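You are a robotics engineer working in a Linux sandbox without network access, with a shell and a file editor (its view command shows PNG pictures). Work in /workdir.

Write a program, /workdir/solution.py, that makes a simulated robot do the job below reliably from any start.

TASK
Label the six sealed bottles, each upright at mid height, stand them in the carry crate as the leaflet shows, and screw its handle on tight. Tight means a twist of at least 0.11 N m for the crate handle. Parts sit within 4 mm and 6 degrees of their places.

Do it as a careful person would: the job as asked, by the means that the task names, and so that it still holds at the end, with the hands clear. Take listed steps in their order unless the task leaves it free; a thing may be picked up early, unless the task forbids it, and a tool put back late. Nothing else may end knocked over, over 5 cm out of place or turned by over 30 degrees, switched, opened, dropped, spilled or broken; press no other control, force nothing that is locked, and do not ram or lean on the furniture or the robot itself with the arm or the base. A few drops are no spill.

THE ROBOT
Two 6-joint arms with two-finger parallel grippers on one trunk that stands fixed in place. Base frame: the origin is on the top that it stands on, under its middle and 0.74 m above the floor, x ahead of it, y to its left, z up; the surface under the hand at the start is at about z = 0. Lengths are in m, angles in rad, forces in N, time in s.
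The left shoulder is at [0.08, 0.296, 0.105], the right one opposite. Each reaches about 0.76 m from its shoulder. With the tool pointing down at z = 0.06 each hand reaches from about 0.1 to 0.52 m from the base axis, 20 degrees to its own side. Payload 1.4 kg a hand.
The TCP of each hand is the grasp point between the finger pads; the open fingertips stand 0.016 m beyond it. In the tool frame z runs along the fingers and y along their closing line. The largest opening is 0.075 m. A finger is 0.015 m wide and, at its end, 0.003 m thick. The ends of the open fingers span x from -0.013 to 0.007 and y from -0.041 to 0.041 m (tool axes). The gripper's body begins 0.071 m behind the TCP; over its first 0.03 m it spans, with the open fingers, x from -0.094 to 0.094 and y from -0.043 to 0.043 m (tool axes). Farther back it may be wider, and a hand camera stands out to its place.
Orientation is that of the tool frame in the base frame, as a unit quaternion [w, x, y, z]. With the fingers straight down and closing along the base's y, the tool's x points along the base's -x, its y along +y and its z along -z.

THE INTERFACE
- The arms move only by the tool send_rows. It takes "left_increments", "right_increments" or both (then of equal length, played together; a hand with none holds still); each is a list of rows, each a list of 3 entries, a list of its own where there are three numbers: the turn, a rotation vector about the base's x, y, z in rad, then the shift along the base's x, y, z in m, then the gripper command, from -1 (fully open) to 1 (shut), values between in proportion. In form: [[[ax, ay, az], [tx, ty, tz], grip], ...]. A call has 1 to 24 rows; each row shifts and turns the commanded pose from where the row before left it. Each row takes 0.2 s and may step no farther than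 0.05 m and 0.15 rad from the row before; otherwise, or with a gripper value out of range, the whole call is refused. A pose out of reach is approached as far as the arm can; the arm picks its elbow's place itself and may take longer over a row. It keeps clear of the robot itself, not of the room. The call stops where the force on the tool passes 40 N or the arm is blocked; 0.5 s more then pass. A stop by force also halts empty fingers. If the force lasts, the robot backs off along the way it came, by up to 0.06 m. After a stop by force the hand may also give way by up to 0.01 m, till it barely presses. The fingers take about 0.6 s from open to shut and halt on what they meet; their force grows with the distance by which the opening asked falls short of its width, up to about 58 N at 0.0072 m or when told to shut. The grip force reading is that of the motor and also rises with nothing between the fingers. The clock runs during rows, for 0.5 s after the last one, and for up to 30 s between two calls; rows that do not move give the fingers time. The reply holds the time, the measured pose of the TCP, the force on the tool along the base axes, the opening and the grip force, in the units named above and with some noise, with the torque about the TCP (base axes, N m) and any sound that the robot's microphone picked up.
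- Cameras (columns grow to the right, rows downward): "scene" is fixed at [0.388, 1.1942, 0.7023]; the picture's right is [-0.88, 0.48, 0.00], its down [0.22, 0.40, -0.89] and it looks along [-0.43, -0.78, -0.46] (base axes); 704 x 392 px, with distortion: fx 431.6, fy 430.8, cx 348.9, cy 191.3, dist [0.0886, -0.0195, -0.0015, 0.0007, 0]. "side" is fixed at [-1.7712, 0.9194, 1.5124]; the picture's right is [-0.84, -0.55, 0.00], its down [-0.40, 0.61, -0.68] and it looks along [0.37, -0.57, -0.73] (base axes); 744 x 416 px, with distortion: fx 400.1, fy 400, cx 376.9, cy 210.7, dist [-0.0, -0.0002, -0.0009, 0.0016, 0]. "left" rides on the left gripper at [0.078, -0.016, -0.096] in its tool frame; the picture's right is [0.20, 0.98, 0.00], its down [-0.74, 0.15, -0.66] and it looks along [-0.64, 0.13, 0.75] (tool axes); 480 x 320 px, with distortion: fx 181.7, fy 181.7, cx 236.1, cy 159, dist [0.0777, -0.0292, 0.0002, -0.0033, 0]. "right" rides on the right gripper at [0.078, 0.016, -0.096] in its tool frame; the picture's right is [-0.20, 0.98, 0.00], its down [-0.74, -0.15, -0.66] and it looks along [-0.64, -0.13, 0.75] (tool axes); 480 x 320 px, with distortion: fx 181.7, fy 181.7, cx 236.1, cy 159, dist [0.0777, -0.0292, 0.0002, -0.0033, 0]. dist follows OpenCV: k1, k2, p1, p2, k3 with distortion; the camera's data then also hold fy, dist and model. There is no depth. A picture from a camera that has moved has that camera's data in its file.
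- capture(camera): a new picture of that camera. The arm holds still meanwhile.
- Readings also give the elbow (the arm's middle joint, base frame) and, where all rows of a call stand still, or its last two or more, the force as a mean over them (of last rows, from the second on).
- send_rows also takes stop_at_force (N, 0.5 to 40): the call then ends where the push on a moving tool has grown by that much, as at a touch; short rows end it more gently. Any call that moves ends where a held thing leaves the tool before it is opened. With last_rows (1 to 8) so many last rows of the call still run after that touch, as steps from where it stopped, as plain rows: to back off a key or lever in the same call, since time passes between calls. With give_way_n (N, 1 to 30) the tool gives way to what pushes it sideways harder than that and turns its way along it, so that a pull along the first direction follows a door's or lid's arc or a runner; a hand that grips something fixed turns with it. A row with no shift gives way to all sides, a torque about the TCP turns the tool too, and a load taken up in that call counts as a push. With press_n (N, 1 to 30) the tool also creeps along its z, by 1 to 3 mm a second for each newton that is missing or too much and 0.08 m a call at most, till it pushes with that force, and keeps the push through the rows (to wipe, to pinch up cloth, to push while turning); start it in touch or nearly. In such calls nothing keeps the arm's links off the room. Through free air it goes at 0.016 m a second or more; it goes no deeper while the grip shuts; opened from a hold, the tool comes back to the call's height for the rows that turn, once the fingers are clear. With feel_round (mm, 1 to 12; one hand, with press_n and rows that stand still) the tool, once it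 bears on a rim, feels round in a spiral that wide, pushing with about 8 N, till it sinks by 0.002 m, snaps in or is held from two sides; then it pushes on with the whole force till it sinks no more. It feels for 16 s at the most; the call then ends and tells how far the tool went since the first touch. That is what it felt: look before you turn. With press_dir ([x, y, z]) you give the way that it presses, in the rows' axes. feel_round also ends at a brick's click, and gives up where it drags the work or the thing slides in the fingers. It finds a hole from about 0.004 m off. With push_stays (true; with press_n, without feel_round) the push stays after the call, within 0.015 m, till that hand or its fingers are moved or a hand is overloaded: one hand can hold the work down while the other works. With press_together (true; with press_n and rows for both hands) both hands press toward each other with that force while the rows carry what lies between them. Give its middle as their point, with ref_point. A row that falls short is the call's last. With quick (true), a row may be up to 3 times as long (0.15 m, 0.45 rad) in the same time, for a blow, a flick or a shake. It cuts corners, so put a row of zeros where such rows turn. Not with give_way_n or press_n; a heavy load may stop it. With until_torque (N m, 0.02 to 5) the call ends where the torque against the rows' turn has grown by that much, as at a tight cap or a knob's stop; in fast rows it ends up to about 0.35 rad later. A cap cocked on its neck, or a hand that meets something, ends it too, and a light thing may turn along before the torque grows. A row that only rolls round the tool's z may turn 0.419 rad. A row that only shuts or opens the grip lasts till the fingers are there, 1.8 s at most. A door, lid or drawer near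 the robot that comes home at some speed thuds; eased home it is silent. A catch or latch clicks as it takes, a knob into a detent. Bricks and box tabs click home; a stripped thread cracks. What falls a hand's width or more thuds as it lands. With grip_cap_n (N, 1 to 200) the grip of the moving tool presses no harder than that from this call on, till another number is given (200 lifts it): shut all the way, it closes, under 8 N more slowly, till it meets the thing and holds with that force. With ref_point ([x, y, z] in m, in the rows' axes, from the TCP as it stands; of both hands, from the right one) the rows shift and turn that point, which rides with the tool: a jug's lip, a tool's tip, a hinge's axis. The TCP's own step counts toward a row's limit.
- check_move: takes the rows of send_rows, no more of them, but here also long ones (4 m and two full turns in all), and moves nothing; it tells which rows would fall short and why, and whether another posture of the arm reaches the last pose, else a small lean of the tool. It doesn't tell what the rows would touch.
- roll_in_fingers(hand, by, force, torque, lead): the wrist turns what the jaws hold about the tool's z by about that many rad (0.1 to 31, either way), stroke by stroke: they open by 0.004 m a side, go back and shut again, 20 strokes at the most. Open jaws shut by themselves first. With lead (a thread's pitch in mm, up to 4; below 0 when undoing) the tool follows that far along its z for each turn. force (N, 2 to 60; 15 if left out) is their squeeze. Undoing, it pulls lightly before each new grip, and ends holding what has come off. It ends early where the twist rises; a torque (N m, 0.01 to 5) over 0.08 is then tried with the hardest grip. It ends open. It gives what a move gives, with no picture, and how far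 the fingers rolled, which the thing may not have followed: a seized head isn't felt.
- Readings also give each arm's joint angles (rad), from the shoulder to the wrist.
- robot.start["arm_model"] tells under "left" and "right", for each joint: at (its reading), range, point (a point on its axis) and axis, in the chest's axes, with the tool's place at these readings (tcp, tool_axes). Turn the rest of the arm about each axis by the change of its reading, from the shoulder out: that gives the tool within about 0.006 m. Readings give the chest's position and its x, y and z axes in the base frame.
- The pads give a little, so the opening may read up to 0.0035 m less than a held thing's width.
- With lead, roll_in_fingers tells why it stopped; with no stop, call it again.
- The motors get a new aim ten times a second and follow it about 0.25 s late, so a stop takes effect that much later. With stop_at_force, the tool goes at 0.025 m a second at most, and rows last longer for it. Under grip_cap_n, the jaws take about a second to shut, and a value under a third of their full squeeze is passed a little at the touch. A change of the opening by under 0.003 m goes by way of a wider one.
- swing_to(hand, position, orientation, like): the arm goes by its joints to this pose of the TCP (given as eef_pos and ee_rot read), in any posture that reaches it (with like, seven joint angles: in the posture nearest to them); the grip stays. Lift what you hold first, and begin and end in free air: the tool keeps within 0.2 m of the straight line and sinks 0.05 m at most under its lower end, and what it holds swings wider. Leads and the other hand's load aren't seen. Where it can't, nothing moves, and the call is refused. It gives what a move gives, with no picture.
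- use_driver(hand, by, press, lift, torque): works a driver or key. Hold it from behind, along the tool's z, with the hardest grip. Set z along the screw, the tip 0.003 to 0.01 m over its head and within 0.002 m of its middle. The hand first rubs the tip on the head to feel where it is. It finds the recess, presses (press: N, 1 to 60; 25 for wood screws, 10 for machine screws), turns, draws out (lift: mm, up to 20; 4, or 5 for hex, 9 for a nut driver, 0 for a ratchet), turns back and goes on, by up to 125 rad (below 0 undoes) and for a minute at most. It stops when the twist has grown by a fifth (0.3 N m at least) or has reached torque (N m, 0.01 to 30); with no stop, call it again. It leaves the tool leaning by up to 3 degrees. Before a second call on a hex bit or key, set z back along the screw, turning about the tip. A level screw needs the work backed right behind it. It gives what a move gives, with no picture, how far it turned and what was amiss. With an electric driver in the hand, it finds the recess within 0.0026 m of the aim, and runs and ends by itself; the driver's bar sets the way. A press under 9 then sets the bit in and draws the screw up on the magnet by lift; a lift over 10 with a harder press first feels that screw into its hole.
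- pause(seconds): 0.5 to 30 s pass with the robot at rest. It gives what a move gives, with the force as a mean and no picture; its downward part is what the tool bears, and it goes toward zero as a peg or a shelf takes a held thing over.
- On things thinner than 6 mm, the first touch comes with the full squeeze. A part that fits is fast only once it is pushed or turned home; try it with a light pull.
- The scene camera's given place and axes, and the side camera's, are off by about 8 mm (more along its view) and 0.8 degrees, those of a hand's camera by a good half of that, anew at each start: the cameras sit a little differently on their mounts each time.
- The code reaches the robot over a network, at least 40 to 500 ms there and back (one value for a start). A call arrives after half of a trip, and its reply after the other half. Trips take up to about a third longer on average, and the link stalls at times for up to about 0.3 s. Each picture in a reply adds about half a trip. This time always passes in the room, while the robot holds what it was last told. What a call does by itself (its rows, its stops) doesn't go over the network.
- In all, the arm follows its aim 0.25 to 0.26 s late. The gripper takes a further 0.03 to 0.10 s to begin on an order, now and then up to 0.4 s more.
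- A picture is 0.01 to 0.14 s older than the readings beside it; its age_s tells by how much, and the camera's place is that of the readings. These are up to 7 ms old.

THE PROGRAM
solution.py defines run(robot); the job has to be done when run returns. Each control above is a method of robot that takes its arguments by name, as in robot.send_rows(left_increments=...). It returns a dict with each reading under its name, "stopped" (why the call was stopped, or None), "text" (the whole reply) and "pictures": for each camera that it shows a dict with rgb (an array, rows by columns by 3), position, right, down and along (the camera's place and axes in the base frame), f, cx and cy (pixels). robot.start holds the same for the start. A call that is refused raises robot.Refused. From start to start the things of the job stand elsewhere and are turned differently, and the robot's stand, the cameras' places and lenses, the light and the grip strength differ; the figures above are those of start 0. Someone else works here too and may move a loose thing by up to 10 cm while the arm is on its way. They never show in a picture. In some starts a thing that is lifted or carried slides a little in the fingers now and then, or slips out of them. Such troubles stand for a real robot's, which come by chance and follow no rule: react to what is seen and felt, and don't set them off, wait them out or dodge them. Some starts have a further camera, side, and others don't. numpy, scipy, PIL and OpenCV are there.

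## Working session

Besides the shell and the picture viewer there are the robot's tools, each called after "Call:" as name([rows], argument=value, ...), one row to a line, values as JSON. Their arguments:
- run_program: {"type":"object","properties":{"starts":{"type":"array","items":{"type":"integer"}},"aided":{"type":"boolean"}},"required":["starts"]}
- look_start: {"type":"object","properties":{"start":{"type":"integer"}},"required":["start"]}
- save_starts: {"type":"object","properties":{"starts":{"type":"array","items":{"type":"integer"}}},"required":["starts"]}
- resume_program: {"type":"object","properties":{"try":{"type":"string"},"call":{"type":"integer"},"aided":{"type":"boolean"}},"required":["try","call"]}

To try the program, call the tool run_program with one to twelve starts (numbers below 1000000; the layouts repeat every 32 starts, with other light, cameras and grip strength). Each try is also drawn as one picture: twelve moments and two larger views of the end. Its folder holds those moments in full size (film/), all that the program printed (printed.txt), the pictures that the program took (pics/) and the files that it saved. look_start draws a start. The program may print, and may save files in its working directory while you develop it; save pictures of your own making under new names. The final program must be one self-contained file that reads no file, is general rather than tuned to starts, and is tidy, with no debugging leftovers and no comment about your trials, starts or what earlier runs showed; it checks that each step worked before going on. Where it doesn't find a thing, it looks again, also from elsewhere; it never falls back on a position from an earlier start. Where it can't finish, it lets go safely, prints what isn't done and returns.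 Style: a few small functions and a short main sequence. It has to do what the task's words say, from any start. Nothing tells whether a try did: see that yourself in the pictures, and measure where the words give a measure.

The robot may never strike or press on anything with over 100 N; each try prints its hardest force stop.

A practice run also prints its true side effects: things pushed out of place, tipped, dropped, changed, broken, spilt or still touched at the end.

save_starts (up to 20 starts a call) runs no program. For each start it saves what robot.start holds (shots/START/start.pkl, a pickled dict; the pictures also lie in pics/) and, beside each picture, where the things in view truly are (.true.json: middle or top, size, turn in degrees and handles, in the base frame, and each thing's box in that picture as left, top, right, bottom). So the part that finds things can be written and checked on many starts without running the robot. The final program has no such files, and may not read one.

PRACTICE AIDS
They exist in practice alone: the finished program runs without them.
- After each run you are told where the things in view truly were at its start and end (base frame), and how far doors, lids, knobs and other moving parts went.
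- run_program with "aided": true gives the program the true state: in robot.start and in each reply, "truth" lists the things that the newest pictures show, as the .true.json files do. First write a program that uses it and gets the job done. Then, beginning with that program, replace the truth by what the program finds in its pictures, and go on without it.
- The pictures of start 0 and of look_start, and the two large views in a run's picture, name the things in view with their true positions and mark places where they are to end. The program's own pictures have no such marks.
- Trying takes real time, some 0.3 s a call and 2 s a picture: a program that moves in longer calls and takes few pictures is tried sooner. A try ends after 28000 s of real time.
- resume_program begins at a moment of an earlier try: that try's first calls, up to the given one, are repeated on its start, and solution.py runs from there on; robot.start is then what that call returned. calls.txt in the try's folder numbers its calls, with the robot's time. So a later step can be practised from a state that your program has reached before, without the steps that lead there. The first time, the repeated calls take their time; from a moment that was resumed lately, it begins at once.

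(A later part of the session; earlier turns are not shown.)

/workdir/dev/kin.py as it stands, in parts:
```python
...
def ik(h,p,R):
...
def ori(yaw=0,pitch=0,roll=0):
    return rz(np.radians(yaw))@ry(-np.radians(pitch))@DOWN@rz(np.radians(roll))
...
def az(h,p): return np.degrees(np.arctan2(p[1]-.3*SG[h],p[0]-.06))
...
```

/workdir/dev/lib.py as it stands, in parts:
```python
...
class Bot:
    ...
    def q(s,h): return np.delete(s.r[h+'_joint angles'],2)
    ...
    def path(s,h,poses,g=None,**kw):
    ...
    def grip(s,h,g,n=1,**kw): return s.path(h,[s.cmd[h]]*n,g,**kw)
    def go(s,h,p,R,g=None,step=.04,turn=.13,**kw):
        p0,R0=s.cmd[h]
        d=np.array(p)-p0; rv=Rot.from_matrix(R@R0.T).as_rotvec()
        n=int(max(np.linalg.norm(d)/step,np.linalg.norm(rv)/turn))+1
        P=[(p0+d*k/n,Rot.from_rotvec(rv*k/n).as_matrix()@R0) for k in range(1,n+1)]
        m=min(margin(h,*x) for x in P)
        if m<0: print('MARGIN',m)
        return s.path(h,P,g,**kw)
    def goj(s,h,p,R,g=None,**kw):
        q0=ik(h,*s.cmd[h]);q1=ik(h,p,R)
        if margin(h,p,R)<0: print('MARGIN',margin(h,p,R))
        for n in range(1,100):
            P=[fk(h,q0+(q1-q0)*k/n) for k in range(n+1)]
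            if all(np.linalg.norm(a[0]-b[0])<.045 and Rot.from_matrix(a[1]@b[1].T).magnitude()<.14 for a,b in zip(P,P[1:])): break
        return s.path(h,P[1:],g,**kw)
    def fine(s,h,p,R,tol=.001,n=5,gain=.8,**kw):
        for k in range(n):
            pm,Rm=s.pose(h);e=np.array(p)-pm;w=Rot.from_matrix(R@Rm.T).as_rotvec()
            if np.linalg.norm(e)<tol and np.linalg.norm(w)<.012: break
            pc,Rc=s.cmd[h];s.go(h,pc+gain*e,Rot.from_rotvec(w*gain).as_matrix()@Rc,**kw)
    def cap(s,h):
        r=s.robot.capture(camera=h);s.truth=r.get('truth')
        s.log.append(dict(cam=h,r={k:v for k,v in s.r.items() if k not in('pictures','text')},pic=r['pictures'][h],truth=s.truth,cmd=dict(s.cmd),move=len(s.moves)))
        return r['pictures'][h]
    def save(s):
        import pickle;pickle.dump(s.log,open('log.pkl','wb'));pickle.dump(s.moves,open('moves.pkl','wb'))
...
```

Call:
resume_program(try="012_start0", call=34, aided=true)

```text
start 0: the program ran to its end; ended at 53 s after 12 calls; force stops 0; side effects: six handle is still touched; picture: runs/013_start0/film.png
truly, at the start (base frame, m): carry crate middle [0.377, 0.058, 0.031], turned -92.0 degrees; sealed bottle middle [0.188, 0.19, 0.079], turned -57.0 degrees; sticky label middle [0.18, -0.088, 0.042], turned -173.0 degrees; sealed bottle middle [0.275, 0.202, 0.079], turned 50.0 degrees; sticky label middle [0.186, -0.143, 0.042], turned -173.0 degrees; sealed bottle middle [0.456, 0.264, 0.079], turned 102.0 degrees; sticky label middle [0.193, -0.198, 0.042], turned -173.0 degrees; sealed bottle middle [0.009, 0.148, 0.079], turned 95.0 degrees; sticky label middle [0.245, -0.081, 0.042], turned -173.0 degrees; sealed bottle middle [0.284, 0.363, 0.079], turned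 7.0 degrees; sticky label middle [0.252, -0.135, 0.042], turned -173.0 degrees; sealed bottle middle [0.46, 0.366, 0.079], turned 98.0 degrees; crate handle middle [0.394, -0.15, 0.088], turned -59.0 degrees; funnel lid middle [0.386, -0.363, 0.013], turned -90.0 degrees; funnel lid middle [0.298, -0.363, 0.013], turned -90.0 degrees; filling funnel middle [0.386, -0.453, 0.041], turned -90.0 degrees
truly, at the end (base frame, m): carry crate middle [0.381, 0.054, 0.032], turned -96.0 degrees; sealed bottle middle [0.188, 0.19, 0.079], turned -57.0 degrees; sticky label middle [0.18, -0.088, 0.042], turned -173.0 degrees; sealed bottle middle [0.275, 0.202, 0.079], turned 50.0 degrees; sticky label middle [0.186, -0.143, 0.042], turned -173.0 degrees; sealed bottle middle [0.456, 0.264, 0.079], turned 102.0 degrees; sticky label middle [0.193, -0.198, 0.042], turned -173.0 degrees; sealed bottle middle [0.009, 0.148, 0.079], turned 95.0 degrees; sticky label middle [0.245, -0.081, 0.042], turned -173.0 degrees; sealed bottle middle [0.284, 0.363, 0.079], turned 7.0 degrees; sticky label middle [0.252, -0.135, 0.042], turned -173.0 degrees; sealed bottle middle [0.46, 0.366, 0.079], turned 98.0 degrees; sticky label middle [0.258, -0.19, 0.042], turned -173.0 degrees; crate handle middle [0.38, 0.053, 0.131], turned -79.0 degrees; label rack middle [0.219, -0.139, 0.023], turned -83.0 degrees; handle stand middle [0.395, -0.147, 0.02], turned -58.0 degrees
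  t43.0 [0.3768 0.0504 0.2001] e [ 1.5 -2.6  1.8] [-0.7 -0.6  0.1] F [-0.2, -0.9, 1.0] M [0.01, 0.02, 0.02] gap 0.0152 36.6  
   TRUTH [(' crate', [0.377, 0.058, 0.031], -92.0, 0, [0.0, 0.062]), ('handle', [0.377, 0.056, 0.136], -19.0, 2, [0.057, 0.214])]
  t44.7 [0.3774 0.0506 0.1961] e [ 2.1 -2.4  3.8] [-0.9 -0.7  0.2] F [1.0, -0.3, 3.9] M [-0.12, 0.25, -0.04] gap 0.0152 36.5  
   TRUTH [(' crate', [0.377, 0.057, 0.033], -93.0, 1, [0.0, 0.066]), ('handle', [0.377, 0.055, 0.132], -19.0, 1, [0.053, 0.21])]
  t46.3 [0.3785 0.0487 0.1955] e [ 3.2 -4.3  9.2] [-1.5 -1.4  0.3] F [0.9, 1.1, 2.8] M [-0.13, 0.37, -0.14] gap 0.0152 36.2  
   TRUTH [(' crate', [0.381, 0.055, 0.033], -95.0, 1, [0.0, 0.065]), ('handle', [0.38, 0.053, 0.131], -19.0, 1, [0.053, 0.21])]
  t48.4 [0.3823 0.048  0.1961] e [ 7.  -5.   9.8] [-2.5 -1.6  1.6] F [3.8, -1.7, 3.2] M [-0.2, 0.14, 0.12] gap 0.0152 36.0  
   TRUTH [(' crate', [0.384, 0.051, 0.032], -98.0, 1, [0.0, 0.064]), ('handle', [0.383, 0.051, 0.131], -38.0, 1, [0.052, 0.209])]
  t50.4 [0.3795 0.0494 0.1962] e [ 4.2 -3.6  9.9] [-2.6 -1.8  1.3] F [-2.1, 0.7, -0.1] M [-0.27, 0.13, 0.04] gap 0.0152 36.2  
   TRUTH [(' crate', [0.383, 0.052, 0.032], -97.0, 1, [0.0, 0.065]), ('handle', [0.381, 0.052, 0.131], -58.0, 1, [0.053, 0.209])]
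  t52.6 [0.3784 0.0486 0.1957] e [ 3.1 -4.4  9.4] [-2.3 -1.   0.7] F [-3.7, 1.2, -1.2] M [-0.28, 0.14, 0.1] gap 0.0152 36.6  
   TRUTH [(' crate', [0.381, 0.054, 0.032], -96.0, 1, [0.0, 0.065]), ('handle', [0.38, 0.053, 0.131], -79.0, 1, [0.053, 0.209])]
```

```bash
cd /workdir; tail -2 runs/013_start0/calls.txt; cat > solution.py <<'E'
import sys; sys.path.insert(0,'/workdir/dev')
from lib import *
L='left'
def tr(b,name,h=L):
    b.cap(h);o=[t for t in b.truth if t['name'] in name]
    print('   TRUTH',[(t['name'][-6:],t['centre'],t['yaw'],t['tilt'],t['foot_top_z']) for t in o])
    return {t['name']:t for t in o}
N=('crate handle','carry crate')
def run(robot):
    b=Bot(robot);b.g[L]=1
    b.go(L,b.cmd[L][0]+[-.003,.003,.008],b.cmd[L][1])
    b.grip(L,-.4,2);t=tr(b,N,'right')
    b.go(L,b.cmd[L][0]+[0,0,.04],b.cmd[L][1])
    for k in range(7):
        H=t['crate handle'];P=np.array([*H['centre'][:2],H['foot_top_z'][1]-.006])+[-.001,-.004,-.003];a=az(L,P);roll=(a-H['yaw']+112)%180-112
        R=ori(a,27,roll);b.goj(L,P-R[:,2]*.03,R);b.go(L,P,R);b.fine(L,P,R,n=2)
        b.grip(L,1,1,grip_cap_n=5);off=b.cmd[L][0]-P
        for r0,r1 in [(roll,(roll+112)/2),((roll+112)/2,112)]:
            b.path(L,[(P+off*.5,ori(a,27,x)) for x in np.linspace(r0,r1,int((r1-r0)/8)+2)[1:]]);t=tr(b,N,'right')
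        b.grip(L,-.4,2);b.go(L,b.cmd[L][0]-R[:,2]*.035,b.cmd[L][1]);t=tr(b,N,'right')
        if t['carry crate']['yaw']<-125 or t['carry crate']['yaw']>0: break
    b.save()
E
```

```text
45 52.6 s send_rows
46 52.8 s capture
```

Call:
resume_program(try="013_start0", call=45, aided=true)

```text
start 0: the program ran to its end; ended at 185 s after 88 calls; force stops 0; side effects: none; picture: runs/014_start0/film.png
truly, at the start (base frame, m): carry crate middle [0.377, 0.058, 0.031], turned -92.0 degrees; sealed bottle middle [0.188, 0.19, 0.079], turned -57.0 degrees; sticky label middle [0.18, -0.088, 0.042], turned -173.0 degrees; sealed bottle middle [0.275, 0.202, 0.079], turned 50.0 degrees; sticky label middle [0.186, -0.143, 0.042], turned -173.0 degrees; sealed bottle middle [0.456, 0.264, 0.079], turned 102.0 degrees; sticky label middle [0.193, -0.198, 0.042], turned -173.0 degrees; sealed bottle middle [0.009, 0.148, 0.079], turned 95.0 degrees; sticky label middle [0.245, -0.081, 0.042], turned -173.0 degrees; sealed bottle middle [0.284, 0.363, 0.079], turned 7.0 degrees; sticky label middle [0.252, -0.135, 0.042], turned -173.0 degrees; sealed bottle middle [0.46, 0.366, 0.079], turned 98.0 degrees; crate handle middle [0.394, -0.15, 0.088], turned -59.0 degrees; funnel lid middle [0.386, -0.363, 0.013], turned -90.0 degrees; funnel lid middle [0.298, -0.363, 0.013], turned -90.0 degrees; filling funnel middle [0.386, -0.453, 0.041], turned -90.0 degrees
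truly, at the end (base frame, m): carry crate middle [0.422, 0.057, 0.031], turned -97.0 degrees; sealed bottle middle [0.188, 0.19, 0.079], turned -57.0 degrees; sticky label middle [0.18, -0.088, 0.042], turned -173.0 degrees; sealed bottle middle [0.275, 0.202, 0.079], turned 50.0 degrees; sticky label middle [0.186, -0.143, 0.042], turned -173.0 degrees; sealed bottle middle [0.456, 0.264, 0.079], turned 102.0 degrees; sticky label middle [0.193, -0.198, 0.042], turned -173.0 degrees; sealed bottle middle [0.009, 0.148, 0.079], turned 95.0 degrees; sticky label middle [0.245, -0.081, 0.042], turned -173.0 degrees; sealed bottle middle [0.284, 0.363, 0.079], turned 7.0 degrees; sticky label middle [0.252, -0.135, 0.042], turned -173.0 degrees; sealed bottle middle [0.46, 0.366, 0.079], turned 98.0 degrees; sticky label middle [0.258, -0.19, 0.042], turned -173.0 degrees; crate handle middle [0.422, 0.057, 0.129], turned -151.0 degrees; label rack middle [0.219, -0.139, 0.023], turned -83.0 degrees; handle stand middle [0.395, -0.147, 0.02], turned -58.0 degrees
23 0.1935] e [-6.6  3.8 -8.1] [-2.4  1.6 -0.8] F [-1.9, 0.4, 0.8] M [-0.01, 0.0, 0.01] gap 0.0 30.9  
  t161.7 [0.41  0.058 0.194] e [-5.   7.8 -5.8] [0.8 3.  1. ] F [-1.8, 3.1, 0.0] M [-0.1, -0.03, 0.03] gap 0.0 30.9  
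   TRUTH [(' crate', [0.418, 0.055, 0.039], -95.0, 7, [0.0, 0.077]), ('handle', [0.43, 0.054, 0.136], -109.0, 7, [0.057, 0.216])]
  t165.1 [0.407  0.0581 0.1832] e [ -8.    7.9 -16.6] [3.3 1.8 2.1] F [1.0, -0.9, 2.7] M [-0.02, 0.04, 0.01] gap 0.0 30.6  
   TRUTH [(' crate', [0.416, 0.055, 0.035], -95.0, 3, [0.0, 0.069]), ('handle', [0.421, 0.055, 0.133], -85.0, 3, [0.055, 0.212])]
  t167.0 [0.409  0.057  0.1851] e [ -6.    6.8 -14.7] [3.3 0.6 2.3] F [0.4, -1.4, 1.5] M [0.05, 0.01, 0.01] gap 0.0523 0.1  
  t167.9 [0.3971 0.0622 0.2086] e [ -5.    2.8 -22.4] [3.4 0.9 1.6] F [-0.7, -0.6, -1.4] M [-0.06, -0.01, -0.02] gap 0.0523 0.0  
   TRUTH [(' crate', [0.416, 0.053, 0.036], -93.0, 5, [0.0, 0.072]), ('handle', [0.425, 0.053, 0.135], -81.0, 5, [0.056, 0.213])]
  t170.8 [0.4087 0.0604 0.2246] e [-4.1  3.7 -6.1] [1.7 0.9 0.4] F [-2.1, 1.4, -0.2] M [0.03, -0.02, -0.02] gap 0.0523 0.0  
  t171.8 [0.4183 0.0539 0.2029] e [-5.7  4.9 -1.1] [1.8 1.  0.5] F [-0.8, 1.2, 0.8] M [0.07, 0.07, 0.0] gap 0.0523 0.2  
  t172.7 [0.4227 0.051  0.2004] e [-5.9  5.9 -4.5] [2.  1.7 1. ] F [-2.4, 0.7, -0.4] M [0.06, 0.0, 0.01] gap 0.0523 0.0  
  t173.7 [0.4254 0.0487 0.2012] e [-4.2  5.2 -6.6] [2.  1.8 1.2] F [1.7, -1.6, 2.0] M [0.07, 0.04, 0.01] gap 0.0523 0.1  
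  t177.3 [0.4222 0.0458 0.2   ] e [-7.4  2.3 -7.8] [1.2 2.8 0.5] F [0.3, -1.4, 0.9] M [-0.13, 0.01, -0.02] gap 0.0209 6.5  
  t179.6 [0.4168 0.0467 0.1982] e [-10.    0.5  -7.7] [0.7 2.7 1.2] F [0.7, -1.7, 4.9] M [-0.01, 0.38, 0.05] gap 0.0217 8.4  
   TRUTH [(' crate', [0.421, 0.057, 0.031], -97.0, 0, [0.0, 0.062]), ('handle', [0.421, 0.057, 0.13], -114.0, 0, [0.052, 0.208])]
  t181.7 [0.4153 0.0476 0.1986] e [-11.5   1.4  -7.3] [1.4 1.3 1.5] F [-0.7, -2.2, 2.8] M [0.02, 0.16, 0.08] gap 0.0218 2.4  
   TRUTH [(' crate', [0.423, 0.057, 0.033], -97.0, 2, [0.0, 0.066]), ('handle', [0.426, 0.057, 0.131], -151.0, 2, [0.052, 0.21])]
  t183.8 [0.4128 0.0476 0.1974] e [-14.    1.4  -8.5] [1.3 2.  1.2] F [0.3, -1.4, 0.2] M [0.01, 0.05, 0.02] gap 0.0527 0.1  
  t184.7 [0.41   0.0568 0.2166] e [ -3.7   1.5 -20.5] [2.1 0.6 1.9] F [-0.7, -0.9, -1.6] M [-0.05, -0.05, 0.09] gap 0.0527 0.0  
   TRUTH [(' crate', [0.422, 0.057, 0.031], -97.0, 0, [0.0, 0.062]), ('handle', [0.422, 0.057, 0.129], -151.0, 0, [0.051, 0.207])]
```

```bash
cd /workdir; head -75 runs/014_start0/printed.txt | cut -c1-170
```

```text
  t53.2 [0.3746 0.053  0.1966] e [-1.6  1.2 -7.6] [ 0.9  1.2 -0.5] F [-4.5, 0.3, -3.5] M [-0.2, -0.08, 0.11] gap 0.0152 36.8  
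  t54.7 [0.3737 0.0531 0.1959] e [-2.5  1.3 -8.3] [ 1.2  1.4 -0.4] F [-2.3, 0.9, -1.6] M [-0.05, -0.02, 0.0] gap 0.0522 0.1  
   TRUTH [(' crate', [0.375, 0.059, 0.031], -92.0, 0, [0.0, 0.062]), ('handle', [0.375, 0.059, 0.13], -79.0, 0, [0.052, 0.208])]
  t56.2 [0.3713 0.0546 0.2356] e [-4.9  2.8 -8.6] [ 1.4  1.8 -0.5] F [-3.8, 0.9, -3.3] M [-0.03, -0.05, -0.03] gap 0.0522 0.0  
  t58.0 [0.3606 0.0673 0.2183] e [-2.7  3.9 -7.4] [0.8 1.5 0.4] F [-0.4, 1.5, -1.9] M [-0.07, 0.02, -0.03] gap 0.0522 0.2  
  t58.9 [0.3689 0.0596 0.1954] e [-5.1  4.6 -3.6] [0.7 1.6 0.5] F [0.8, -1.2, 1.0] M [-0.01, 0.08, -0.03] gap 0.0522 0.0  
  t59.9 [0.3706 0.0578 0.1933] e [-7.5  6.5 -8.6] [1.4 2.8 0.7] F [-1.6, 2.8, -1.3] M [-0.01, 0.03, -0.01] gap 0.0522 0.0  
  t60.8 [0.3746 0.0545 0.1948] e [ -6.2   5.4 -11.6] [1.5 2.9 0.8] F [-0.5, 0.8, -0.2] M [-0.03, 0.06, 0.0] gap 0.0522 0.0  
  t63.7 [0.375  0.0535 0.1958] e [ -5.8   4.4 -10.6] [1.5 2.6 0.9] F [1.2, 0.7, 0.8] M [-0.05, 0.23, -0.02] gap 0.023 9.1  
  t65.4 [0.3723 0.0501 0.1961] e [-5.1 -1.9 -6.6] [0.5 1.5 1.4] F [3.0, -3.0, 6.1] M [0.0, 0.41, -0.02] gap 0.026 7.4  
   TRUTH [(' crate', [0.381, 0.055, 0.033], -96.0, 2, [0.0, 0.066]), ('handle', [0.378, 0.055, 0.131], -114.0, 2, [0.053, 0.21])]
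  t67.5 [0.3753 0.052  0.1947] e [-2.1 -0.  -8. ] [ 1.3 -0.7  1.9] F [2.6, -3.7, 2.8] M [0.13, 0.28, 0.02] gap 0.026 3.8  
   TRUTH [(' crate', [0.381, 0.055, 0.032], -96.0, 1, [0.0, 0.064]), ('handle', [0.38, 0.055, 0.13], -152.0, 1, [0.052, 0.209])]
  t69.6 [0.3759 0.0523 0.1944] e [-1.5  0.3 -8.3] [ 1.3 -0.7  1.9] F [-0.1, -0.3, -0.3] M [-0.01, 0.03, 0.01] gap 0.0522 0.1  
  t70.5 [0.3636 0.0639 0.2152] e [ -1.3   2.1 -18.7] [2.3 0.2 1.8] F [-0.2, -0.6, -3.1] M [-0.04, -0.04, -0.01] gap 0.0522 0.0  
   TRUTH [(' crate', [0.382, 0.055, 0.031], -96.0, 0, [0.0, 0.062]), ('handle', [0.382, 0.055, 0.129], -152.0, 0, [0.051, 0.207])]
  t76.3 [0.3603 0.0669 0.2147] e [ -9.9   7.6 -10. ] [-1.   1.8 -0.8] F [-1.5, 0.1, -0.4] M [0.06, 0.0, -0.01] gap 0.0522 0.1  
  t77.2 [0.3741 0.0557 0.2003] e [-6.9  4.7  2.3] [-3.  -0.  -0.9] F [-1.7, 0.9, 3.1] M [0.03, -0.04, -0.03] gap 0.0522 0.0  
  t78.2 [0.3804 0.0523 0.1892] e [-6.1  5.1 -7. ] [-3.4  0.9 -0.9] F [-3.0, 2.6, -1.9] M [-0.08, -0.09, -0.01] gap 0.0522 0.1  
  t79.1 [0.3801 0.0522 0.194 ] e [-6.9  6.  -9.2] [-2.8  1.8 -1. ] F [-2.0, 2.0, -1.4] M [-0.04, -0.04, -0.02] gap 0.0522 0.0  
  t83.1 [0.3801 0.0516 0.1941] e [-6.9  5.4 -9.1] [-2.4  1.7 -0.7] F [-1.0, 0.6, -2.2] M [-0.05, -0.01, 0.03] gap 0.0 44.6  
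  t86.2 [0.378  0.055  0.1949] e [-6.   6.4 -5.7] [0.8 2.7 0.8] F [0.9, -1.1, 1.1] M [0.03, 0.03, 0.03] gap 0.0 44.4  
   TRUTH [(' crate', [0.395, 0.059, 0.036], -102.0, 4, [0.0, 0.071]), ('handle', [0.402, 0.057, 0.134], -107.0, 4, [0.055, 0.212])]
  t89.7 [0.3779 0.0494 0.1857] e [ -6.1   0.8 -14.9] [1.9 1.1 1.6] F [1.7, -2.0, 2.1] M [0.01, 0.09, 0.0] gap 0.0 44.8  
   TRUTH [(' crate', [0.392, 0.059, 0.031], -102.0, 0, [0.0, 0.062]), ('handle', [0.392, 0.059, 0.13], -81.0, 0, [0.052, 0.208])]
  t91.5 [0.3787 0.0502 0.1859] e [ -5.3   1.6 -14.7] [2.2 0.9 1.6] F [0.7, -2.8, 0.7] M [0.01, 0.02, 0.0] gap 0.0528 0.0  
  t92.5 [0.3682 0.0602 0.2149] e [ -3.2   1.9 -16.9] [2.  0.3 1.5] F [0.5, 1.1, -3.0] M [-0.08, 0.0, -0.08] gap 0.0528 0.0  
   TRUTH [(' crate', [0.399, 0.055, 0.031], -98.0, 0, [0.0, 0.062]), ('handle', [0.399, 0.055, 0.13], -69.0, 0, [0.052, 0.208])]
  t95.9 [0.3834 0.0635 0.2183] e [-3.6  4.4 -7.4] [1.5 1.4 0.4] F [-3.4, 2.2, -5.6] M [-0.03, -0.07, 0.02] gap 0.0528 0.1  
  t96.9 [0.3917 0.0564 0.1975] e [-6.3  5.4 -1.5] [1.5 1.4 0.4] F [2.3, -1.1, 3.0] M [0.08, -0.01, 0.03] gap 0.0528 0.1  
  t97.8 [0.3958 0.0528 0.196 ] e [-7.2  6.1 -4.2] [1.7 2.  0.7] F [0.0, 0.0, 0.3] M [0.06, 0.04, -0.02] gap 0.0528 0.1  
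  t98.8 [0.3973 0.0509 0.1967] e [-7.5  5.7 -5.9] [1.6 2.4 0.7] F [-3.2, 2.5, -3.1] M [0.01, 0.02, 0.03] gap 0.0528 0.1  
  t101.9 [0.3985 0.0512 0.197 ] e [-6.3  6.  -5.6] [1.4 2.3 0.8] F [-0.1, 1.2, 1.8] M [-0.05, 0.25, 0.03] gap 0.0211 8.5  
  t103.8 [0.3967 0.0467 0.1963] e [-4.7 -1.4 -4.5] [0.1 1.5 1.3] F [0.5, -1.7, 1.8] M [-0.1, 0.35, 0.02] gap 0.026 6.7  
   TRUTH [(' crate', [0.402, 0.052, 0.032], -100.0, 1, [0.0, 0.063]), ('handle', [0.401, 0.052, 0.13], -110.0, 1, [0.052, 0.208])]
  t105.8 [0.3986 0.0486 0.1942] e [-2.8  0.5 -6.6] [ 1.2 -0.7  1.9] F [2.1, -2.1, 3.0] M [0.02, 0.09, 0.0] gap 0.0265 2.4  
   TRUTH [(' crate', [0.402, 0.052, 0.031], -100.0, 0, [0.0, 0.062]), ('handle', [0.402, 0.052, 0.129], -150.0, 0, [0.051, 0.207])]
  t107.5 [0.399  0.0491 0.1939] e [-2.4  1.  -6.9] [ 1.1 -0.6  2. ] F [0.4, -0.5, 1.0] M [-0.03, 0.04, 0.0] gap 0.0525 0.1  
  t108.4 [0.3859 0.0574 0.2121] e [ -2.7  -0.1 -19.9] [2.4 0.6 1.7] F [0.8, 0.8, -2.7] M [-0.1, -0.04, -0.06] gap 0.0525 0.0  
   TRUTH [(' crate', [0.402, 0.052, 0.031], -100.0, 0, [0.0, 0.062]), ('handle', [0.402, 0.052, 0.129], -150.0, 0, [0.051, 0.207])]
  t114.2 [0.3795 0.0606 0.2166] e [-10.5   4.5  -8.1] [-1.5  1.8 -1. ] F [0.3, -0.6, 1.6] M [0.04, 0.03, 0.0] gap 0.0526 0.0  
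  t115.1 [0.3937 0.0504 0.2022] e [-7.3  2.4  4.2] [-3.4 -0.5 -1.1] F [-0.2, -0.9, 3.4] M [0.11, 0.0, -0.06] gap 0.0522 0.5  
  t116.1 [0.3993 0.0505 0.1867] e [-7.5  4.4 -7.9] [-3.2  1.2 -0.9] F [-4.5, 3.6, -2.6] M [-0.13, -0.07, -0.03] gap 0.0523 0.1  
  t117.1 [0.3995 0.0508 0.1929] e [ -8.7   6.7 -10.8] [-2.3  1.9 -0.9] F [-3.4, 2.2, -3.1] M [-0.03, -0.02, 0.02] gap 0.0523 0.1  
  t121.1 [0.3999 0.0508 0.1944] e [-8.3  6.7 -9.3] [-2.4  1.8 -0.6] F [-2.7, 1.1, -1.5] M [-0.02, -0.02, 0.05] gap 0.0001 33.0  
  t124.2 [0.4001 0.0545 0.1954] e [-4.5  8.5 -5.4] [0.7 2.8 1.1] F [-0.6, 1.0, 1.1] M [-0.06, -0.01, 0.0] gap 0.0001 32.4  
   TRUTH [(' crate', [0.407, 0.051, 0.039], -100.0, 8, [0.0, 0.079]), ('handle', [0.42, 0.048, 0.137], -117.0, 8, [0.057, 0.216])]
  t127.8 [0.396  0.0538 0.1841] e [ -8.6   7.8 -16.7] [3.1 1.4 2.3] F [-0.4, 0.3, 0.1] M [-0.04, 0.07, -0.01] gap 0.0001 32.7  
   TRUTH [(' crate', [0.404, 0.051, 0.035], -100.0, 3, [0.0, 0.069]), ('handle', [0.41, 0.05, 0.133], -91.0, 3, [0.054, 0.212])]
  t129.8 [0.3985 0.0544 0.1855] e [ -6.1   8.4 -15.3] [3.4 0.7 2.3] F [0.9, 0.3, -1.2] M [0.04, -0.08, 0.01] gap 0.052 0.2  
  t130.7 [0.3873 0.0605 0.211 ] e [ -4.5   5.  -21. ] [3.3 0.8 1.8] F [-0.1, 0.6, -1.3] M [0.01, 0.01, 0.02] gap 0.052 0.1  
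   TRUTH [(' crate', [0.405, 0.049, 0.037], -98.0, 6, [0.0, 0.075]), ('handle', [0.415, 0.048, 0.136], -89.0, 6, [0.057, 0.214])]
  t133.4 [0.3993 0.0546 0.2257] e [-3.7  2.6 -6. ] [1.9 0.7 0.6] F [-4.3, 3.5, -4.8] M [0.0, -0.06, 0.01] gap 0.052 0.0  
  t134.3 [0.4086 0.0484 0.2039] e [-5.4  4.4 -1.1] [2.  0.8 0.8] F [-0.6, -1.4, 2.0] M [0.07, -0.04, 0.02] gap 0.052 0.1  
  t135.3 [0.4119 0.0444 0.2024] e [-6.4  3.9 -3.5] [2.2 1.3 1.1] F [-1.8, 1.7, -0.6] M [0.05, 0.01, 0.02] gap 0.052 0.1  
  t136.2 [0.4138 0.043  0.2009] e [-6.2  2.8 -7.1] [2.1 1.9 1.3] F [0.9, -1.1, 1.1] M [0.03, 0.04, 0.07] gap 0.052 0.1  
  t139.4 [0.4116 0.04   0.1976] e [ -8.4  -0.2 -10.4] [1.4 2.8 0.6] F [-0.6, -0.2, 0.0] M [-0.06, 0.04, 0.01] gap 0.0208 4.9  
  t141.4 [0.4062 0.0424 0.1956] e [-10.8   0.3 -10.9] [0.9 3.1 1.3] F [1.4, -3.3, 3.8] M [-0.05, 0.24, 0.03] gap 0.0214 4.5  
   TRUTH [(' crate', [0.411, 0.056, 0.031], -95.0, 0, [0.0, 0.062]), ('handle', [0.411, 0.056, 0.13], -118.0, 0, [0.052, 0.208])]
  t143.4 [0.4067 0.044  0.1958] e [-10.3   1.9 -10.7] [1.3 1.4 1.6] F [-1.7, -0.9, 2.3] M [0.02, 0.13, 0.08] gap 0.0212 2.5  
   TRUTH [(' crate', [0.414, 0.056, 0.033], -95.0, 2, [0.0, 0.066]), ('handle', [0.417, 0.055, 0.131], -149.0, 2, [0.053, 0.21])]
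  t145.1 [0.4085 0.0437 0.1968] e [-8.5  1.6 -9.7] [1.4 0.7 1.5] F [1.1, -0.5, 1.7] M [-0.04, 0.09, 0.03] gap 0.0523 0.1  
  t146.0 [0.4003 0.0517 0.218 ] e [ -3.8   0.3 -19.7] [2.1 0.8 1.5] F [-0.2, -0.4, -3.2] M [-0.06, 0.0, -0.04] gap 0.0523 0.0  
   TRUTH [(' crate', [0.413, 0.056, 0.031], -95.0, 0, [0.0, 0.062]), ('handle', [0.413, 0.056, 0.129], -150.0, 0, [0.051, 0.207])]
  t151.7 [0.3929 0.0631 0.215 ] e [-8.   3.3 -9.7] [-2.   1.8 -1.3] F [-2.6, 1.1, -1.7] M [0.01, -0.06, -0.08] gap 0.0523 0.2  
  t152.6 [0.4055 0.0546 0.2007] e [-6.5  2.6  2.7] [-3.1  0.3 -1.2] F [0.0, -0.6, 2.2] M [0.0, 0.02, -0.05] gap 0.0523 0.1  
  t153.6 [0.4109 0.0538 0.1908] e [-6.3  3.9 -5. ] [-3.2  1.  -1.2] F [-4.1, 2.9, -3.2] M [-0.09, -0.07, -0.03] gap 0.0523 0.0  
  t154.5 [0.4115 0.0528 0.1927] e [-6.6  4.3 -8.9] [-2.5  1.7 -0.9] F [-5.0, 3.0, -4.0] M [-0.06, -0.08, -0.06] gap 0.0523 0.1  
  t158.4 [0.4115 0.0523 0.1935] e [-6.6  3.8 -8.1] [-2.4  1.6 -0.8] F [-1.9, 0.4, 0.8] M [-0.01, 0.0, 0.01] gap 0.0 30.9  
  t161.7 [0.41  0.058 0.194] e [-5.   7.8 -5.8] [0.8 3.  1. ] F [-1.8, 3.1, 0.0] M [-0.1, -0.03, 0.03] gap 0.0 30.9  
   TRUTH [(' crate', [0.418, 0.055, 0.039], -95.0, 7, [0.0, 0.077]), ('handle', [0.43, 0.054, 0.136], -109.0, 7, [0.057, 0.216])]
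  t165.1 [0.407  0.0581 0.1832] e [ -8.    7.9 -16.6] [3.3 1.8 2.1] F [1.0, -0.9, 2.7] M [-0.02, 0.04, 0.01] gap 0.0 30.6  
   TRUTH [(' crate', [0.416, 0.055, 0.035], -95.0, 3, [0.0, 0.069]), ('handle', [0.421, 0.055, 0.133], -85.0, 3, [0.055, 0.212])]
  t167.0 [0.409  0.057  0.1851] e [ -6.    6.8 -14.7] [3.3 0.6 2.3] F [0.4, -1.4, 1.5] M [0.05, 0.01, 0.01] gap 0.0523 0.1  
  t167.9 [0.3971 0.0622 0.2086] e [ -5.    2.8 -22.4] [3.4 0.9 1.6] F [-0.7, -0.6, -1.4] M [-0.06, -0.01, -0.02] gap 0.0523 0.0  
```

View /workdir/runs/014_start0/film.png

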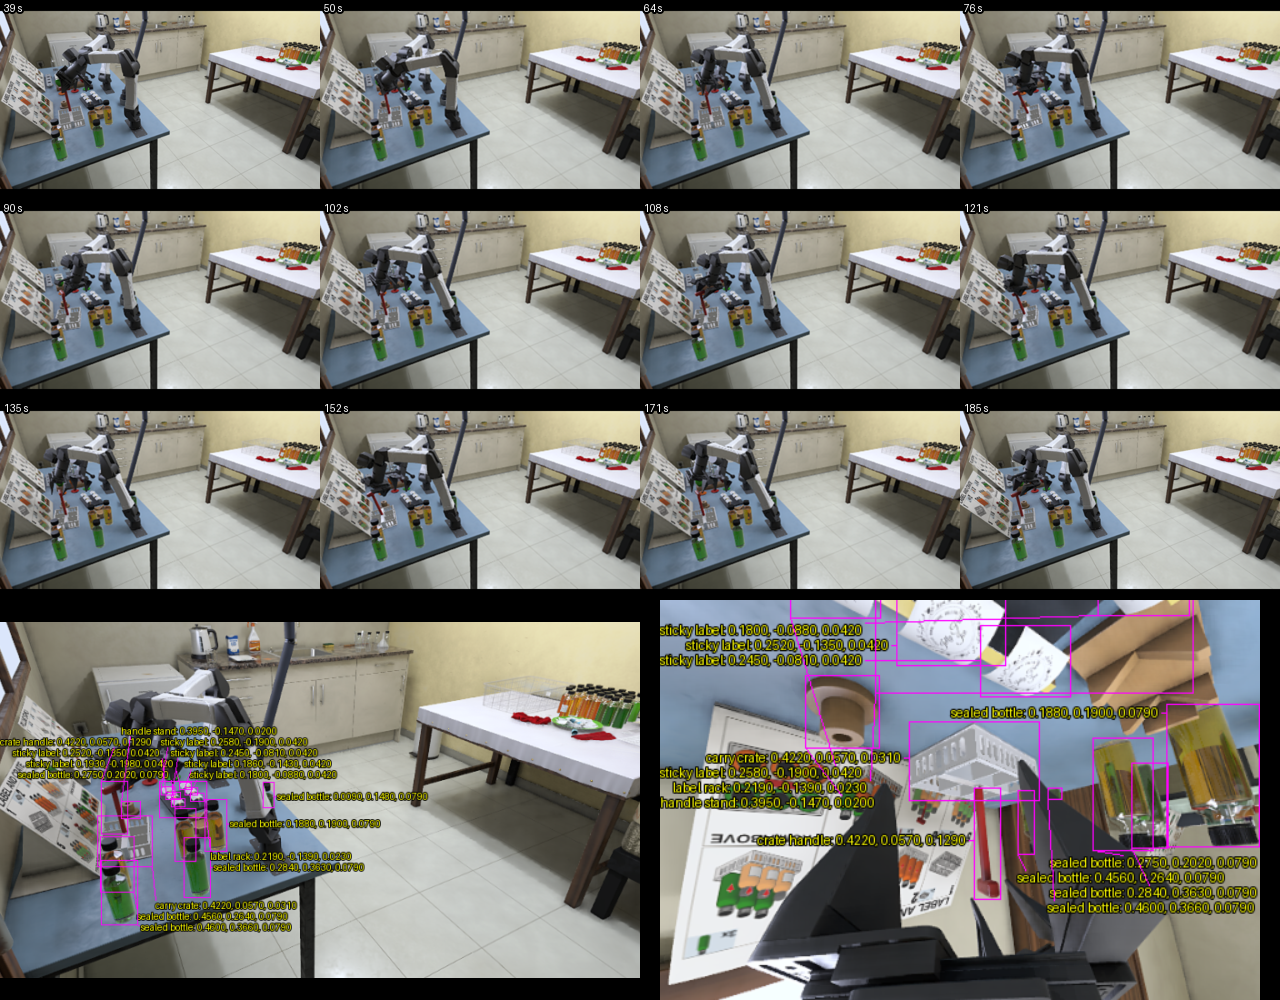

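```bash
cd /workdir; grep -n "70.5 s" runs/014_start0/calls.txt; cat > solution.py <<'E'
import sys; sys.path.insert(0,'/workdir/dev')
from lib import *
L='left'
def tr(b,name,h=L):
    b.cap(h);o=[t for t in b.truth if t['name'] in name]
    print('   TRUTH',[(t['name'][-6:],t['centre'],t['yaw'],t['tilt'],t['foot_top_z']) for t in o],'gap',b.r['left_finger_gap'],'M',b.r['left_moment'],'lag6',(ik(L,*b.cmd[L])-b.q(L))[5].round(3))
    return {t['name']:t for t in o}
N=('crate handle','carry crate')
def run(robot):
    b=Bot(robot);b.g[L]=-.4;b.quiet=True
    b.go(L,b.cmd[L][0]+[0,0,.025],b.cmd[L][1]);t=tr(b,N,'right')
    for k in range(6):
        H=t['crate handle'];P=np.array([*H['centre'][:2],H['foot_top_z'][1]-.006])+[-.001,-.004,-.003];a=az(L,P);roll=(a-H['yaw']+100)%180-100
        p=b.cmd[L][0];R=ori(a,27,roll);b.goj(L,p,R);b.go(L,P,R);b.fine(L,P,R,n=2)
        b.grip(L,1,1,grip_cap_n=5);off=b.cmd[L][0]-P
        for r0,r1 in [(roll,roll+60),(roll+60,roll+120),(roll+120,100)]:
            b.path(L,[(P+off*.5,ori(a,27,x)) for x in np.linspace(r0,r1,int(abs(r1-r0)/8)+2)[1:]]);t=tr(b,N,'right')
        b.grip(L,-.4,2);b.go(L,b.cmd[L][0]+[0,0,.05]-R[:,2]*.01,b.cmd[L][1]);t=tr(b,N,'right');print()
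        if t['carry crate']['yaw']<-125 or t['carry crate']['yaw']>0: break
    b.save()
E
```

```text
60:60 70.5 s send_rows
```

Call:
resume_program(try="014_start0", call=60, aided=true)

```text
start 0: the program crashed; ended at 84 s after 10 calls; force stops 0; side effects: six handle is still touched; picture: runs/015_start0/film.png
truly, at the start (base frame, m): carry crate middle [0.377, 0.058, 0.031], turned -92.0 degrees; sealed bottle middle [0.188, 0.19, 0.079], turned -57.0 degrees; sticky label middle [0.18, -0.088, 0.042], turned -173.0 degrees; sealed bottle middle [0.275, 0.202, 0.079], turned 50.0 degrees; sticky label middle [0.186, -0.143, 0.042], turned -173.0 degrees; sealed bottle middle [0.456, 0.264, 0.079], turned 102.0 degrees; sticky label middle [0.193, -0.198, 0.042], turned -173.0 degrees; sealed bottle middle [0.009, 0.148, 0.079], turned 95.0 degrees; sticky label middle [0.245, -0.081, 0.042], turned -173.0 degrees; sealed bottle middle [0.284, 0.363, 0.079], turned 7.0 degrees; sticky label middle [0.252, -0.135, 0.042], turned -173.0 degrees; sealed bottle middle [0.46, 0.366, 0.079], turned 98.0 degrees; crate handle middle [0.394, -0.15, 0.088], turned -59.0 degrees; funnel lid middle [0.386, -0.363, 0.013], turned -90.0 degrees; funnel lid middle [0.298, -0.363, 0.013], turned -90.0 degrees; filling funnel middle [0.386, -0.453, 0.041], turned -90.0 degrees
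truly, at the end (base frame, m): carry crate middle [0.375, 0.054, 0.031], turned -97.0 degrees; sealed bottle middle [0.188, 0.19, 0.079], turned -57.0 degrees; sticky label middle [0.18, -0.088, 0.042], turned -173.0 degrees; sealed bottle middle [0.275, 0.202, 0.079], turned 50.0 degrees; sticky label middle [0.186, -0.143, 0.042], turned -173.0 degrees; sealed bottle middle [0.456, 0.264, 0.079], turned 102.0 degrees; sticky label middle [0.193, -0.198, 0.042], turned -173.0 degrees; sealed bottle middle [0.009, 0.148, 0.079], turned 95.0 degrees; sticky label middle [0.245, -0.081, 0.042], turned -173.0 degrees; sealed bottle middle [0.284, 0.363, 0.079], turned 7.0 degrees; sticky label middle [0.252, -0.135, 0.042], turned -173.0 degrees; sealed bottle middle [0.46, 0.366, 0.079], turned 98.0 degrees; sticky label middle [0.258, -0.19, 0.042], turned -173.0 degrees; crate handle middle [0.375, 0.054, 0.129], turned -177.0 degrees; label rack middle [0.219, -0.139, 0.023], turned -83.0 degrees; handle stand middle [0.395, -0.147, 0.02], turned -58.0 degrees
   TRUTH [(' crate', [0.378, 0.058, 0.031], -93.0, 0, [0.0, 0.062]), ('handle', [0.378, 0.058, 0.129], -162.0, 0, [0.051, 0.207])] gap 0.0523 M [-0.06, -0.03, 0.02] lag6 0.0
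  t83.3 [0.3799 0.0534 0.2038] e [ 3.   1.8 11.8] [-17.6  14.1  44. ] F [1.4, -1.0, 2.2] M [0.06, -0.12, -0.02] gap 0.0197 14.5 stopped in row 3 (left hand): the held thing left the tool; the commanded pose is now the measured one ['stopped in row 3 (left hand): the held thing left the tool; the commanded pose is now the measured one']
   TRUTH [(' crate', [0.375, 0.054, 0.031], -97.0, 0, [0.0, 0.062]), ('handle', [0.375, 0.054, 0.129], -177.0, 0, [0.051, 0.208])] gap 0.0197 M [0.06, -0.12, -0.02] lag6 -0.002
Traceback (most recent call last):
  File "solution.py", line 17, in run
    b.path(L,[(P+off*.5,ori(a,27,x)) for x in np.linspace(r0,r1,int(abs(r1-r0)/8)+2)[1:]]);t=tr(b,N,'right')
    ~~~~~~^^^^^^^^^^^^^^^^^^^^^^^^^^^^^^^^^^^^^^^^^^^^^^^^^^^^^^^^^^^^^^^^^^^^^^^^^^^^^^^^
  File "/workdir/dev/lib.py", line 24, in path
    r=s.robot.send_rows(**{h+'_increments':rows},**kw);s.cmd[h]=(p0,R0);s.upd(r,h)
Refused: row 1 steps farther than a row can; nothing moved
```

```bash
cd /workdir; python3 - <<'E'
s=open('solution.py').read()
s=s.replace("b.grip(L,1,1,grip_cap_n=5)","b.grip(L,1-2*28/75,1,grip_cap_n=5)").replace("b.go(L,b.cmd[L][0]+[0,0,.025],b.cmd[L][1])","b.go(L,b.cmd[L][0]+[0,0,.035],b.cmd[L][1])")
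open('solution.py','w').write(s)
E
```

```text
(no output)
```

Call:
resume_program(try="014_start0", call=60, aided=true)

```text
start 0: the program ran to its end; ended at 206 s after 89 calls; force stops 0; side effects: none; picture: runs/016_start0/film.png
truly, at the start (base frame, m): carry crate middle [0.377, 0.058, 0.031], turned -92.0 degrees; sealed bottle middle [0.188, 0.19, 0.079], turned -57.0 degrees; sticky label middle [0.18, -0.088, 0.042], turned -173.0 degrees; sealed bottle middle [0.275, 0.202, 0.079], turned 50.0 degrees; sticky label middle [0.186, -0.143, 0.042], turned -173.0 degrees; sealed bottle middle [0.456, 0.264, 0.079], turned 102.0 degrees; sticky label middle [0.193, -0.198, 0.042], turned -173.0 degrees; sealed bottle middle [0.009, 0.148, 0.079], turned 95.0 degrees; sticky label middle [0.245, -0.081, 0.042], turned -173.0 degrees; sealed bottle middle [0.284, 0.363, 0.079], turned 7.0 degrees; sticky label middle [0.252, -0.135, 0.042], turned -173.0 degrees; sealed bottle middle [0.46, 0.366, 0.079], turned 98.0 degrees; crate handle middle [0.394, -0.15, 0.088], turned -59.0 degrees; funnel lid middle [0.386, -0.363, 0.013], turned -90.0 degrees; funnel lid middle [0.298, -0.363, 0.013], turned -90.0 degrees; filling funnel middle [0.386, -0.453, 0.041], turned -90.0 degrees
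truly, at the end (base frame, m): carry crate middle [0.403, 0.053, 0.031], turned 176.0 degrees; sealed bottle middle [0.188, 0.19, 0.079], turned -57.0 degrees; sticky label middle [0.18, -0.088, 0.042], turned -173.0 degrees; sealed bottle middle [0.275, 0.202, 0.079], turned 50.0 degrees; sticky label middle [0.186, -0.143, 0.042], turned -173.0 degrees; sealed bottle middle [0.456, 0.264, 0.079], turned 102.0 degrees; sticky label middle [0.193, -0.198, 0.042], turned -173.0 degrees; sealed bottle middle [0.009, 0.148, 0.079], turned 95.0 degrees; sticky label middle [0.245, -0.081, 0.042], turned -173.0 degrees; sealed bottle middle [0.284, 0.363, 0.079], turned 7.0 degrees; sticky label middle [0.252, -0.135, 0.042], turned -173.0 degrees; sealed bottle middle [0.46, 0.366, 0.079], turned 98.0 degrees; sticky label middle [0.258, -0.19, 0.042], turned -173.0 degrees; crate handle middle [0.403, 0.053, 0.126], turned -111.0 degrees; label rack middle [0.219, -0.139, 0.023], turned -83.0 degrees; handle stand middle [0.395, -0.147, 0.02], turned -58.0 degrees
206])] gap 0.0273 M [-0.06, 0.05, 0.04] lag6 -0.013
   TRUTH [(' crate', [0.385, 0.059, 0.031], -95.0, 0, [0.0, 0.062]), ('handle', [0.385, 0.058, 0.128], 54.0, 0, [0.05, 0.206])] gap 0.0273 M [-0.06, 0.09, 0.04] lag6 -0.02
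   TRUTH [(' crate', [0.385, 0.059, 0.031], -95.0, 0, [0.0, 0.062]), ('handle', [0.385, 0.059, 0.128], 55.0, 0, [0.05, 0.206])] gap 0.0527 M [-0.03, -0.04, -0.01] lag6 -0.014

   TRUTH [(' crate', [0.387, 0.058, 0.031], -95.0, 0, [0.0, 0.062]), ('handle', [0.387, 0.058, 0.128], 15.0, 0, [0.05, 0.206])] gap 0.028 M [-0.07, 0.02, 0.07] lag6 -0.014
   TRUTH [(' crate', [0.387, 0.058, 0.031], -95.0, 0, [0.0, 0.062]), ('handle', [0.387, 0.058, 0.127], -39.0, 0, [0.049, 0.205])] gap 0.028 M [-0.02, -0.07, 0.03] lag6 -0.014
   TRUTH [(' crate', [0.387, 0.058, 0.031], -95.0, 0, [0.0, 0.062]), ('handle', [0.387, 0.058, 0.127], -124.0, 0, [0.049, 0.205])] gap 0.0281 M [-0.04, 0.14, 0.03] lag6 -0.021
   TRUTH [(' crate', [0.387, 0.058, 0.031], -95.0, 0, [0.0, 0.062]), ('handle', [0.387, 0.058, 0.127], -124.0, 0, [0.049, 0.205])] gap 0.0523 M [-0.07, -0.07, 0.01] lag6 -0.007

   TRUTH [(' crate', [0.388, 0.057, 0.031], -95.0, 0, [0.0, 0.062]), ('handle', [0.388, 0.057, 0.127], -166.0, 0, [0.049, 0.205])] gap 0.0272 M [-0.08, -0.01, 0.02] lag6 -0.009
   TRUTH [(' crate', [0.388, 0.057, 0.031], -95.0, 0, [0.0, 0.062]), ('handle', [0.388, 0.057, 0.127], 140.0, 0, [0.049, 0.205])] gap 0.0273 M [0.03, 0.02, 0.05] lag6 -0.018
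   TRUTH [(' crate', [0.39, 0.058, 0.031], -96.0, 0, [0.0, 0.062]), ('handle', [0.39, 0.058, 0.126], 55.0, 0, [0.048, 0.204])] gap 0.0274 M [-0.06, 0.11, 0.0] lag6 -0.022
   TRUTH [(' crate', [0.39, 0.058, 0.031], -96.0, 0, [0.0, 0.062]), ('handle', [0.39, 0.058, 0.126], 55.0, 0, [0.048, 0.204])] gap 0.0524 M [-0.08, -0.04, 0.03] lag6 -0.009

   TRUTH [(' crate', [0.391, 0.057, 0.031], -96.0, 0, [0.0, 0.062]), ('handle', [0.391, 0.057, 0.126], 14.0, 0, [0.048, 0.204])] gap 0.0279 M [0.02, 0.09, 0.06] lag6 -0.009
   TRUTH [(' crate', [0.392, 0.053, 0.031], -106.0, 0, [0.0, 0.062]), ('handle', [0.392, 0.053, 0.126], -33.0, 0, [0.048, 0.204])] gap 0.0284 M [-0.01, 0.17, 0.24] lag6 -0.036
   TRUTH [(' crate', [0.403, 0.053, 0.031], 176.0, 0, [0.0, 0.062]), ('handle', [0.403, 0.053, 0.126], -111.0, 0, [0.048, 0.204])] gap 0.0305 M [-0.07, 0.17, 0.22] lag6 -0.036
   TRUTH [(' crate', [0.403, 0.053, 0.031], 176.0, 0, [0.0, 0.062]), ('handle', [0.403, 0.053, 0.126], -111.0, 0, [0.048, 0.204])] gap 0.0531 M [-0.08, -0.03, 0.01] lag6 -0.006
```

```bash
cd /workdir; head -12 runs/016_start0/printed.txt | cut -c1-170; tail -22 runs/016_start0/calls.txt | tr '\n' ';'
```

```text
   TRUTH [(' crate', [0.378, 0.058, 0.031], -93.0, 0, [0.0, 0.062]), ('handle', [0.378, 0.058, 0.129], -162.0, 0, [0.051, 0.207])] gap 0.0523 M [-0.08, -0.02, -0.03] lag6
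   TRUTH [(' crate', [0.378, 0.058, 0.031], -93.0, 0, [0.0, 0.062]), ('handle', [0.378, 0.058, 0.129], 163.0, 0, [0.051, 0.207])] gap 0.0276 M [-0.04, -0.02, 0.05] lag6 -
   TRUTH [(' crate', [0.378, 0.058, 0.031], -93.0, 0, [0.0, 0.062]), ('handle', [0.378, 0.058, 0.129], 95.0, 0, [0.051, 0.207])] gap 0.0277 M [-0.04, -0.02, 0.05] lag6 -0
   TRUTH [(' crate', [0.379, 0.058, 0.031], -94.0, 0, [0.0, 0.062]), ('handle', [0.379, 0.058, 0.129], 55.0, 0, [0.051, 0.207])] gap 0.028 M [-0.13, 0.11, 0.01] lag6 -0.0
   TRUTH [(' crate', [0.379, 0.058, 0.031], -94.0, 0, [0.0, 0.062]), ('handle', [0.379, 0.058, 0.129], 56.0, 0, [0.051, 0.207])] gap 0.0529 M [-0.06, -0.05, -0.04] lag6 -

   TRUTH [(' crate', [0.379, 0.058, 0.031], -94.0, 0, [0.0, 0.062]), ('handle', [0.379, 0.058, 0.129], 16.0, 0, [0.051, 0.207])] gap 0.0282 M [-0.01, 0.12, 0.06] lag6 -0.
   TRUTH [(' crate', [0.379, 0.058, 0.031], -94.0, 0, [0.0, 0.062]), ('handle', [0.379, 0.058, 0.129], -39.0, 0, [0.051, 0.207])] gap 0.0283 M [-0.02, -0.02, 0.09] lag6 -
   TRUTH [(' crate', [0.382, 0.059, 0.031], -95.0, 0, [0.0, 0.063]), ('handle', [0.382, 0.058, 0.129], -124.0, 0, [0.05, 0.207])] gap 0.0286 M [-0.15, 0.05, 0.06] lag6 -0
   TRUTH [(' crate', [0.382, 0.059, 0.031], -95.0, 0, [0.0, 0.062]), ('handle', [0.382, 0.059, 0.128], -124.0, 0, [0.05, 0.206])] gap 0.0521 M [-0.05, -0.01, 0.0] lag6 -0

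   TRUTH [(' crate', [0.384, 0.058, 0.031], -95.0, 0, [0.0, 0.062]), ('handle', [0.384, 0.058, 0.128], -165.0, 0, [0.05, 0.206])] gap 0.0273 M [-0.06, 0.01, 0.05] lag6 -0
128 175.4 s capture;129 177.8 s send_rows;130 178.1 s capture;131 180.9 s send_rows;132 181.1 s capture;133 182.6 s send_rows;134 183.7 s send_rows;135 183.9 s capture;136 189.7 s send_rows;137 190.8 s send_rows;138 191.7 s send_rows;139 192.7 s send_rows;140 195.2 s send_rows;141 197.5 s send_rows;142 197.7 s capture;143 200.2 s send_rows;144 200.5 s capture;145 203.1 s send_rows;146 203.3 s capture;147 204.8 s send_rows;148 205.9 s send_rows;149 206.2 s capture;
```

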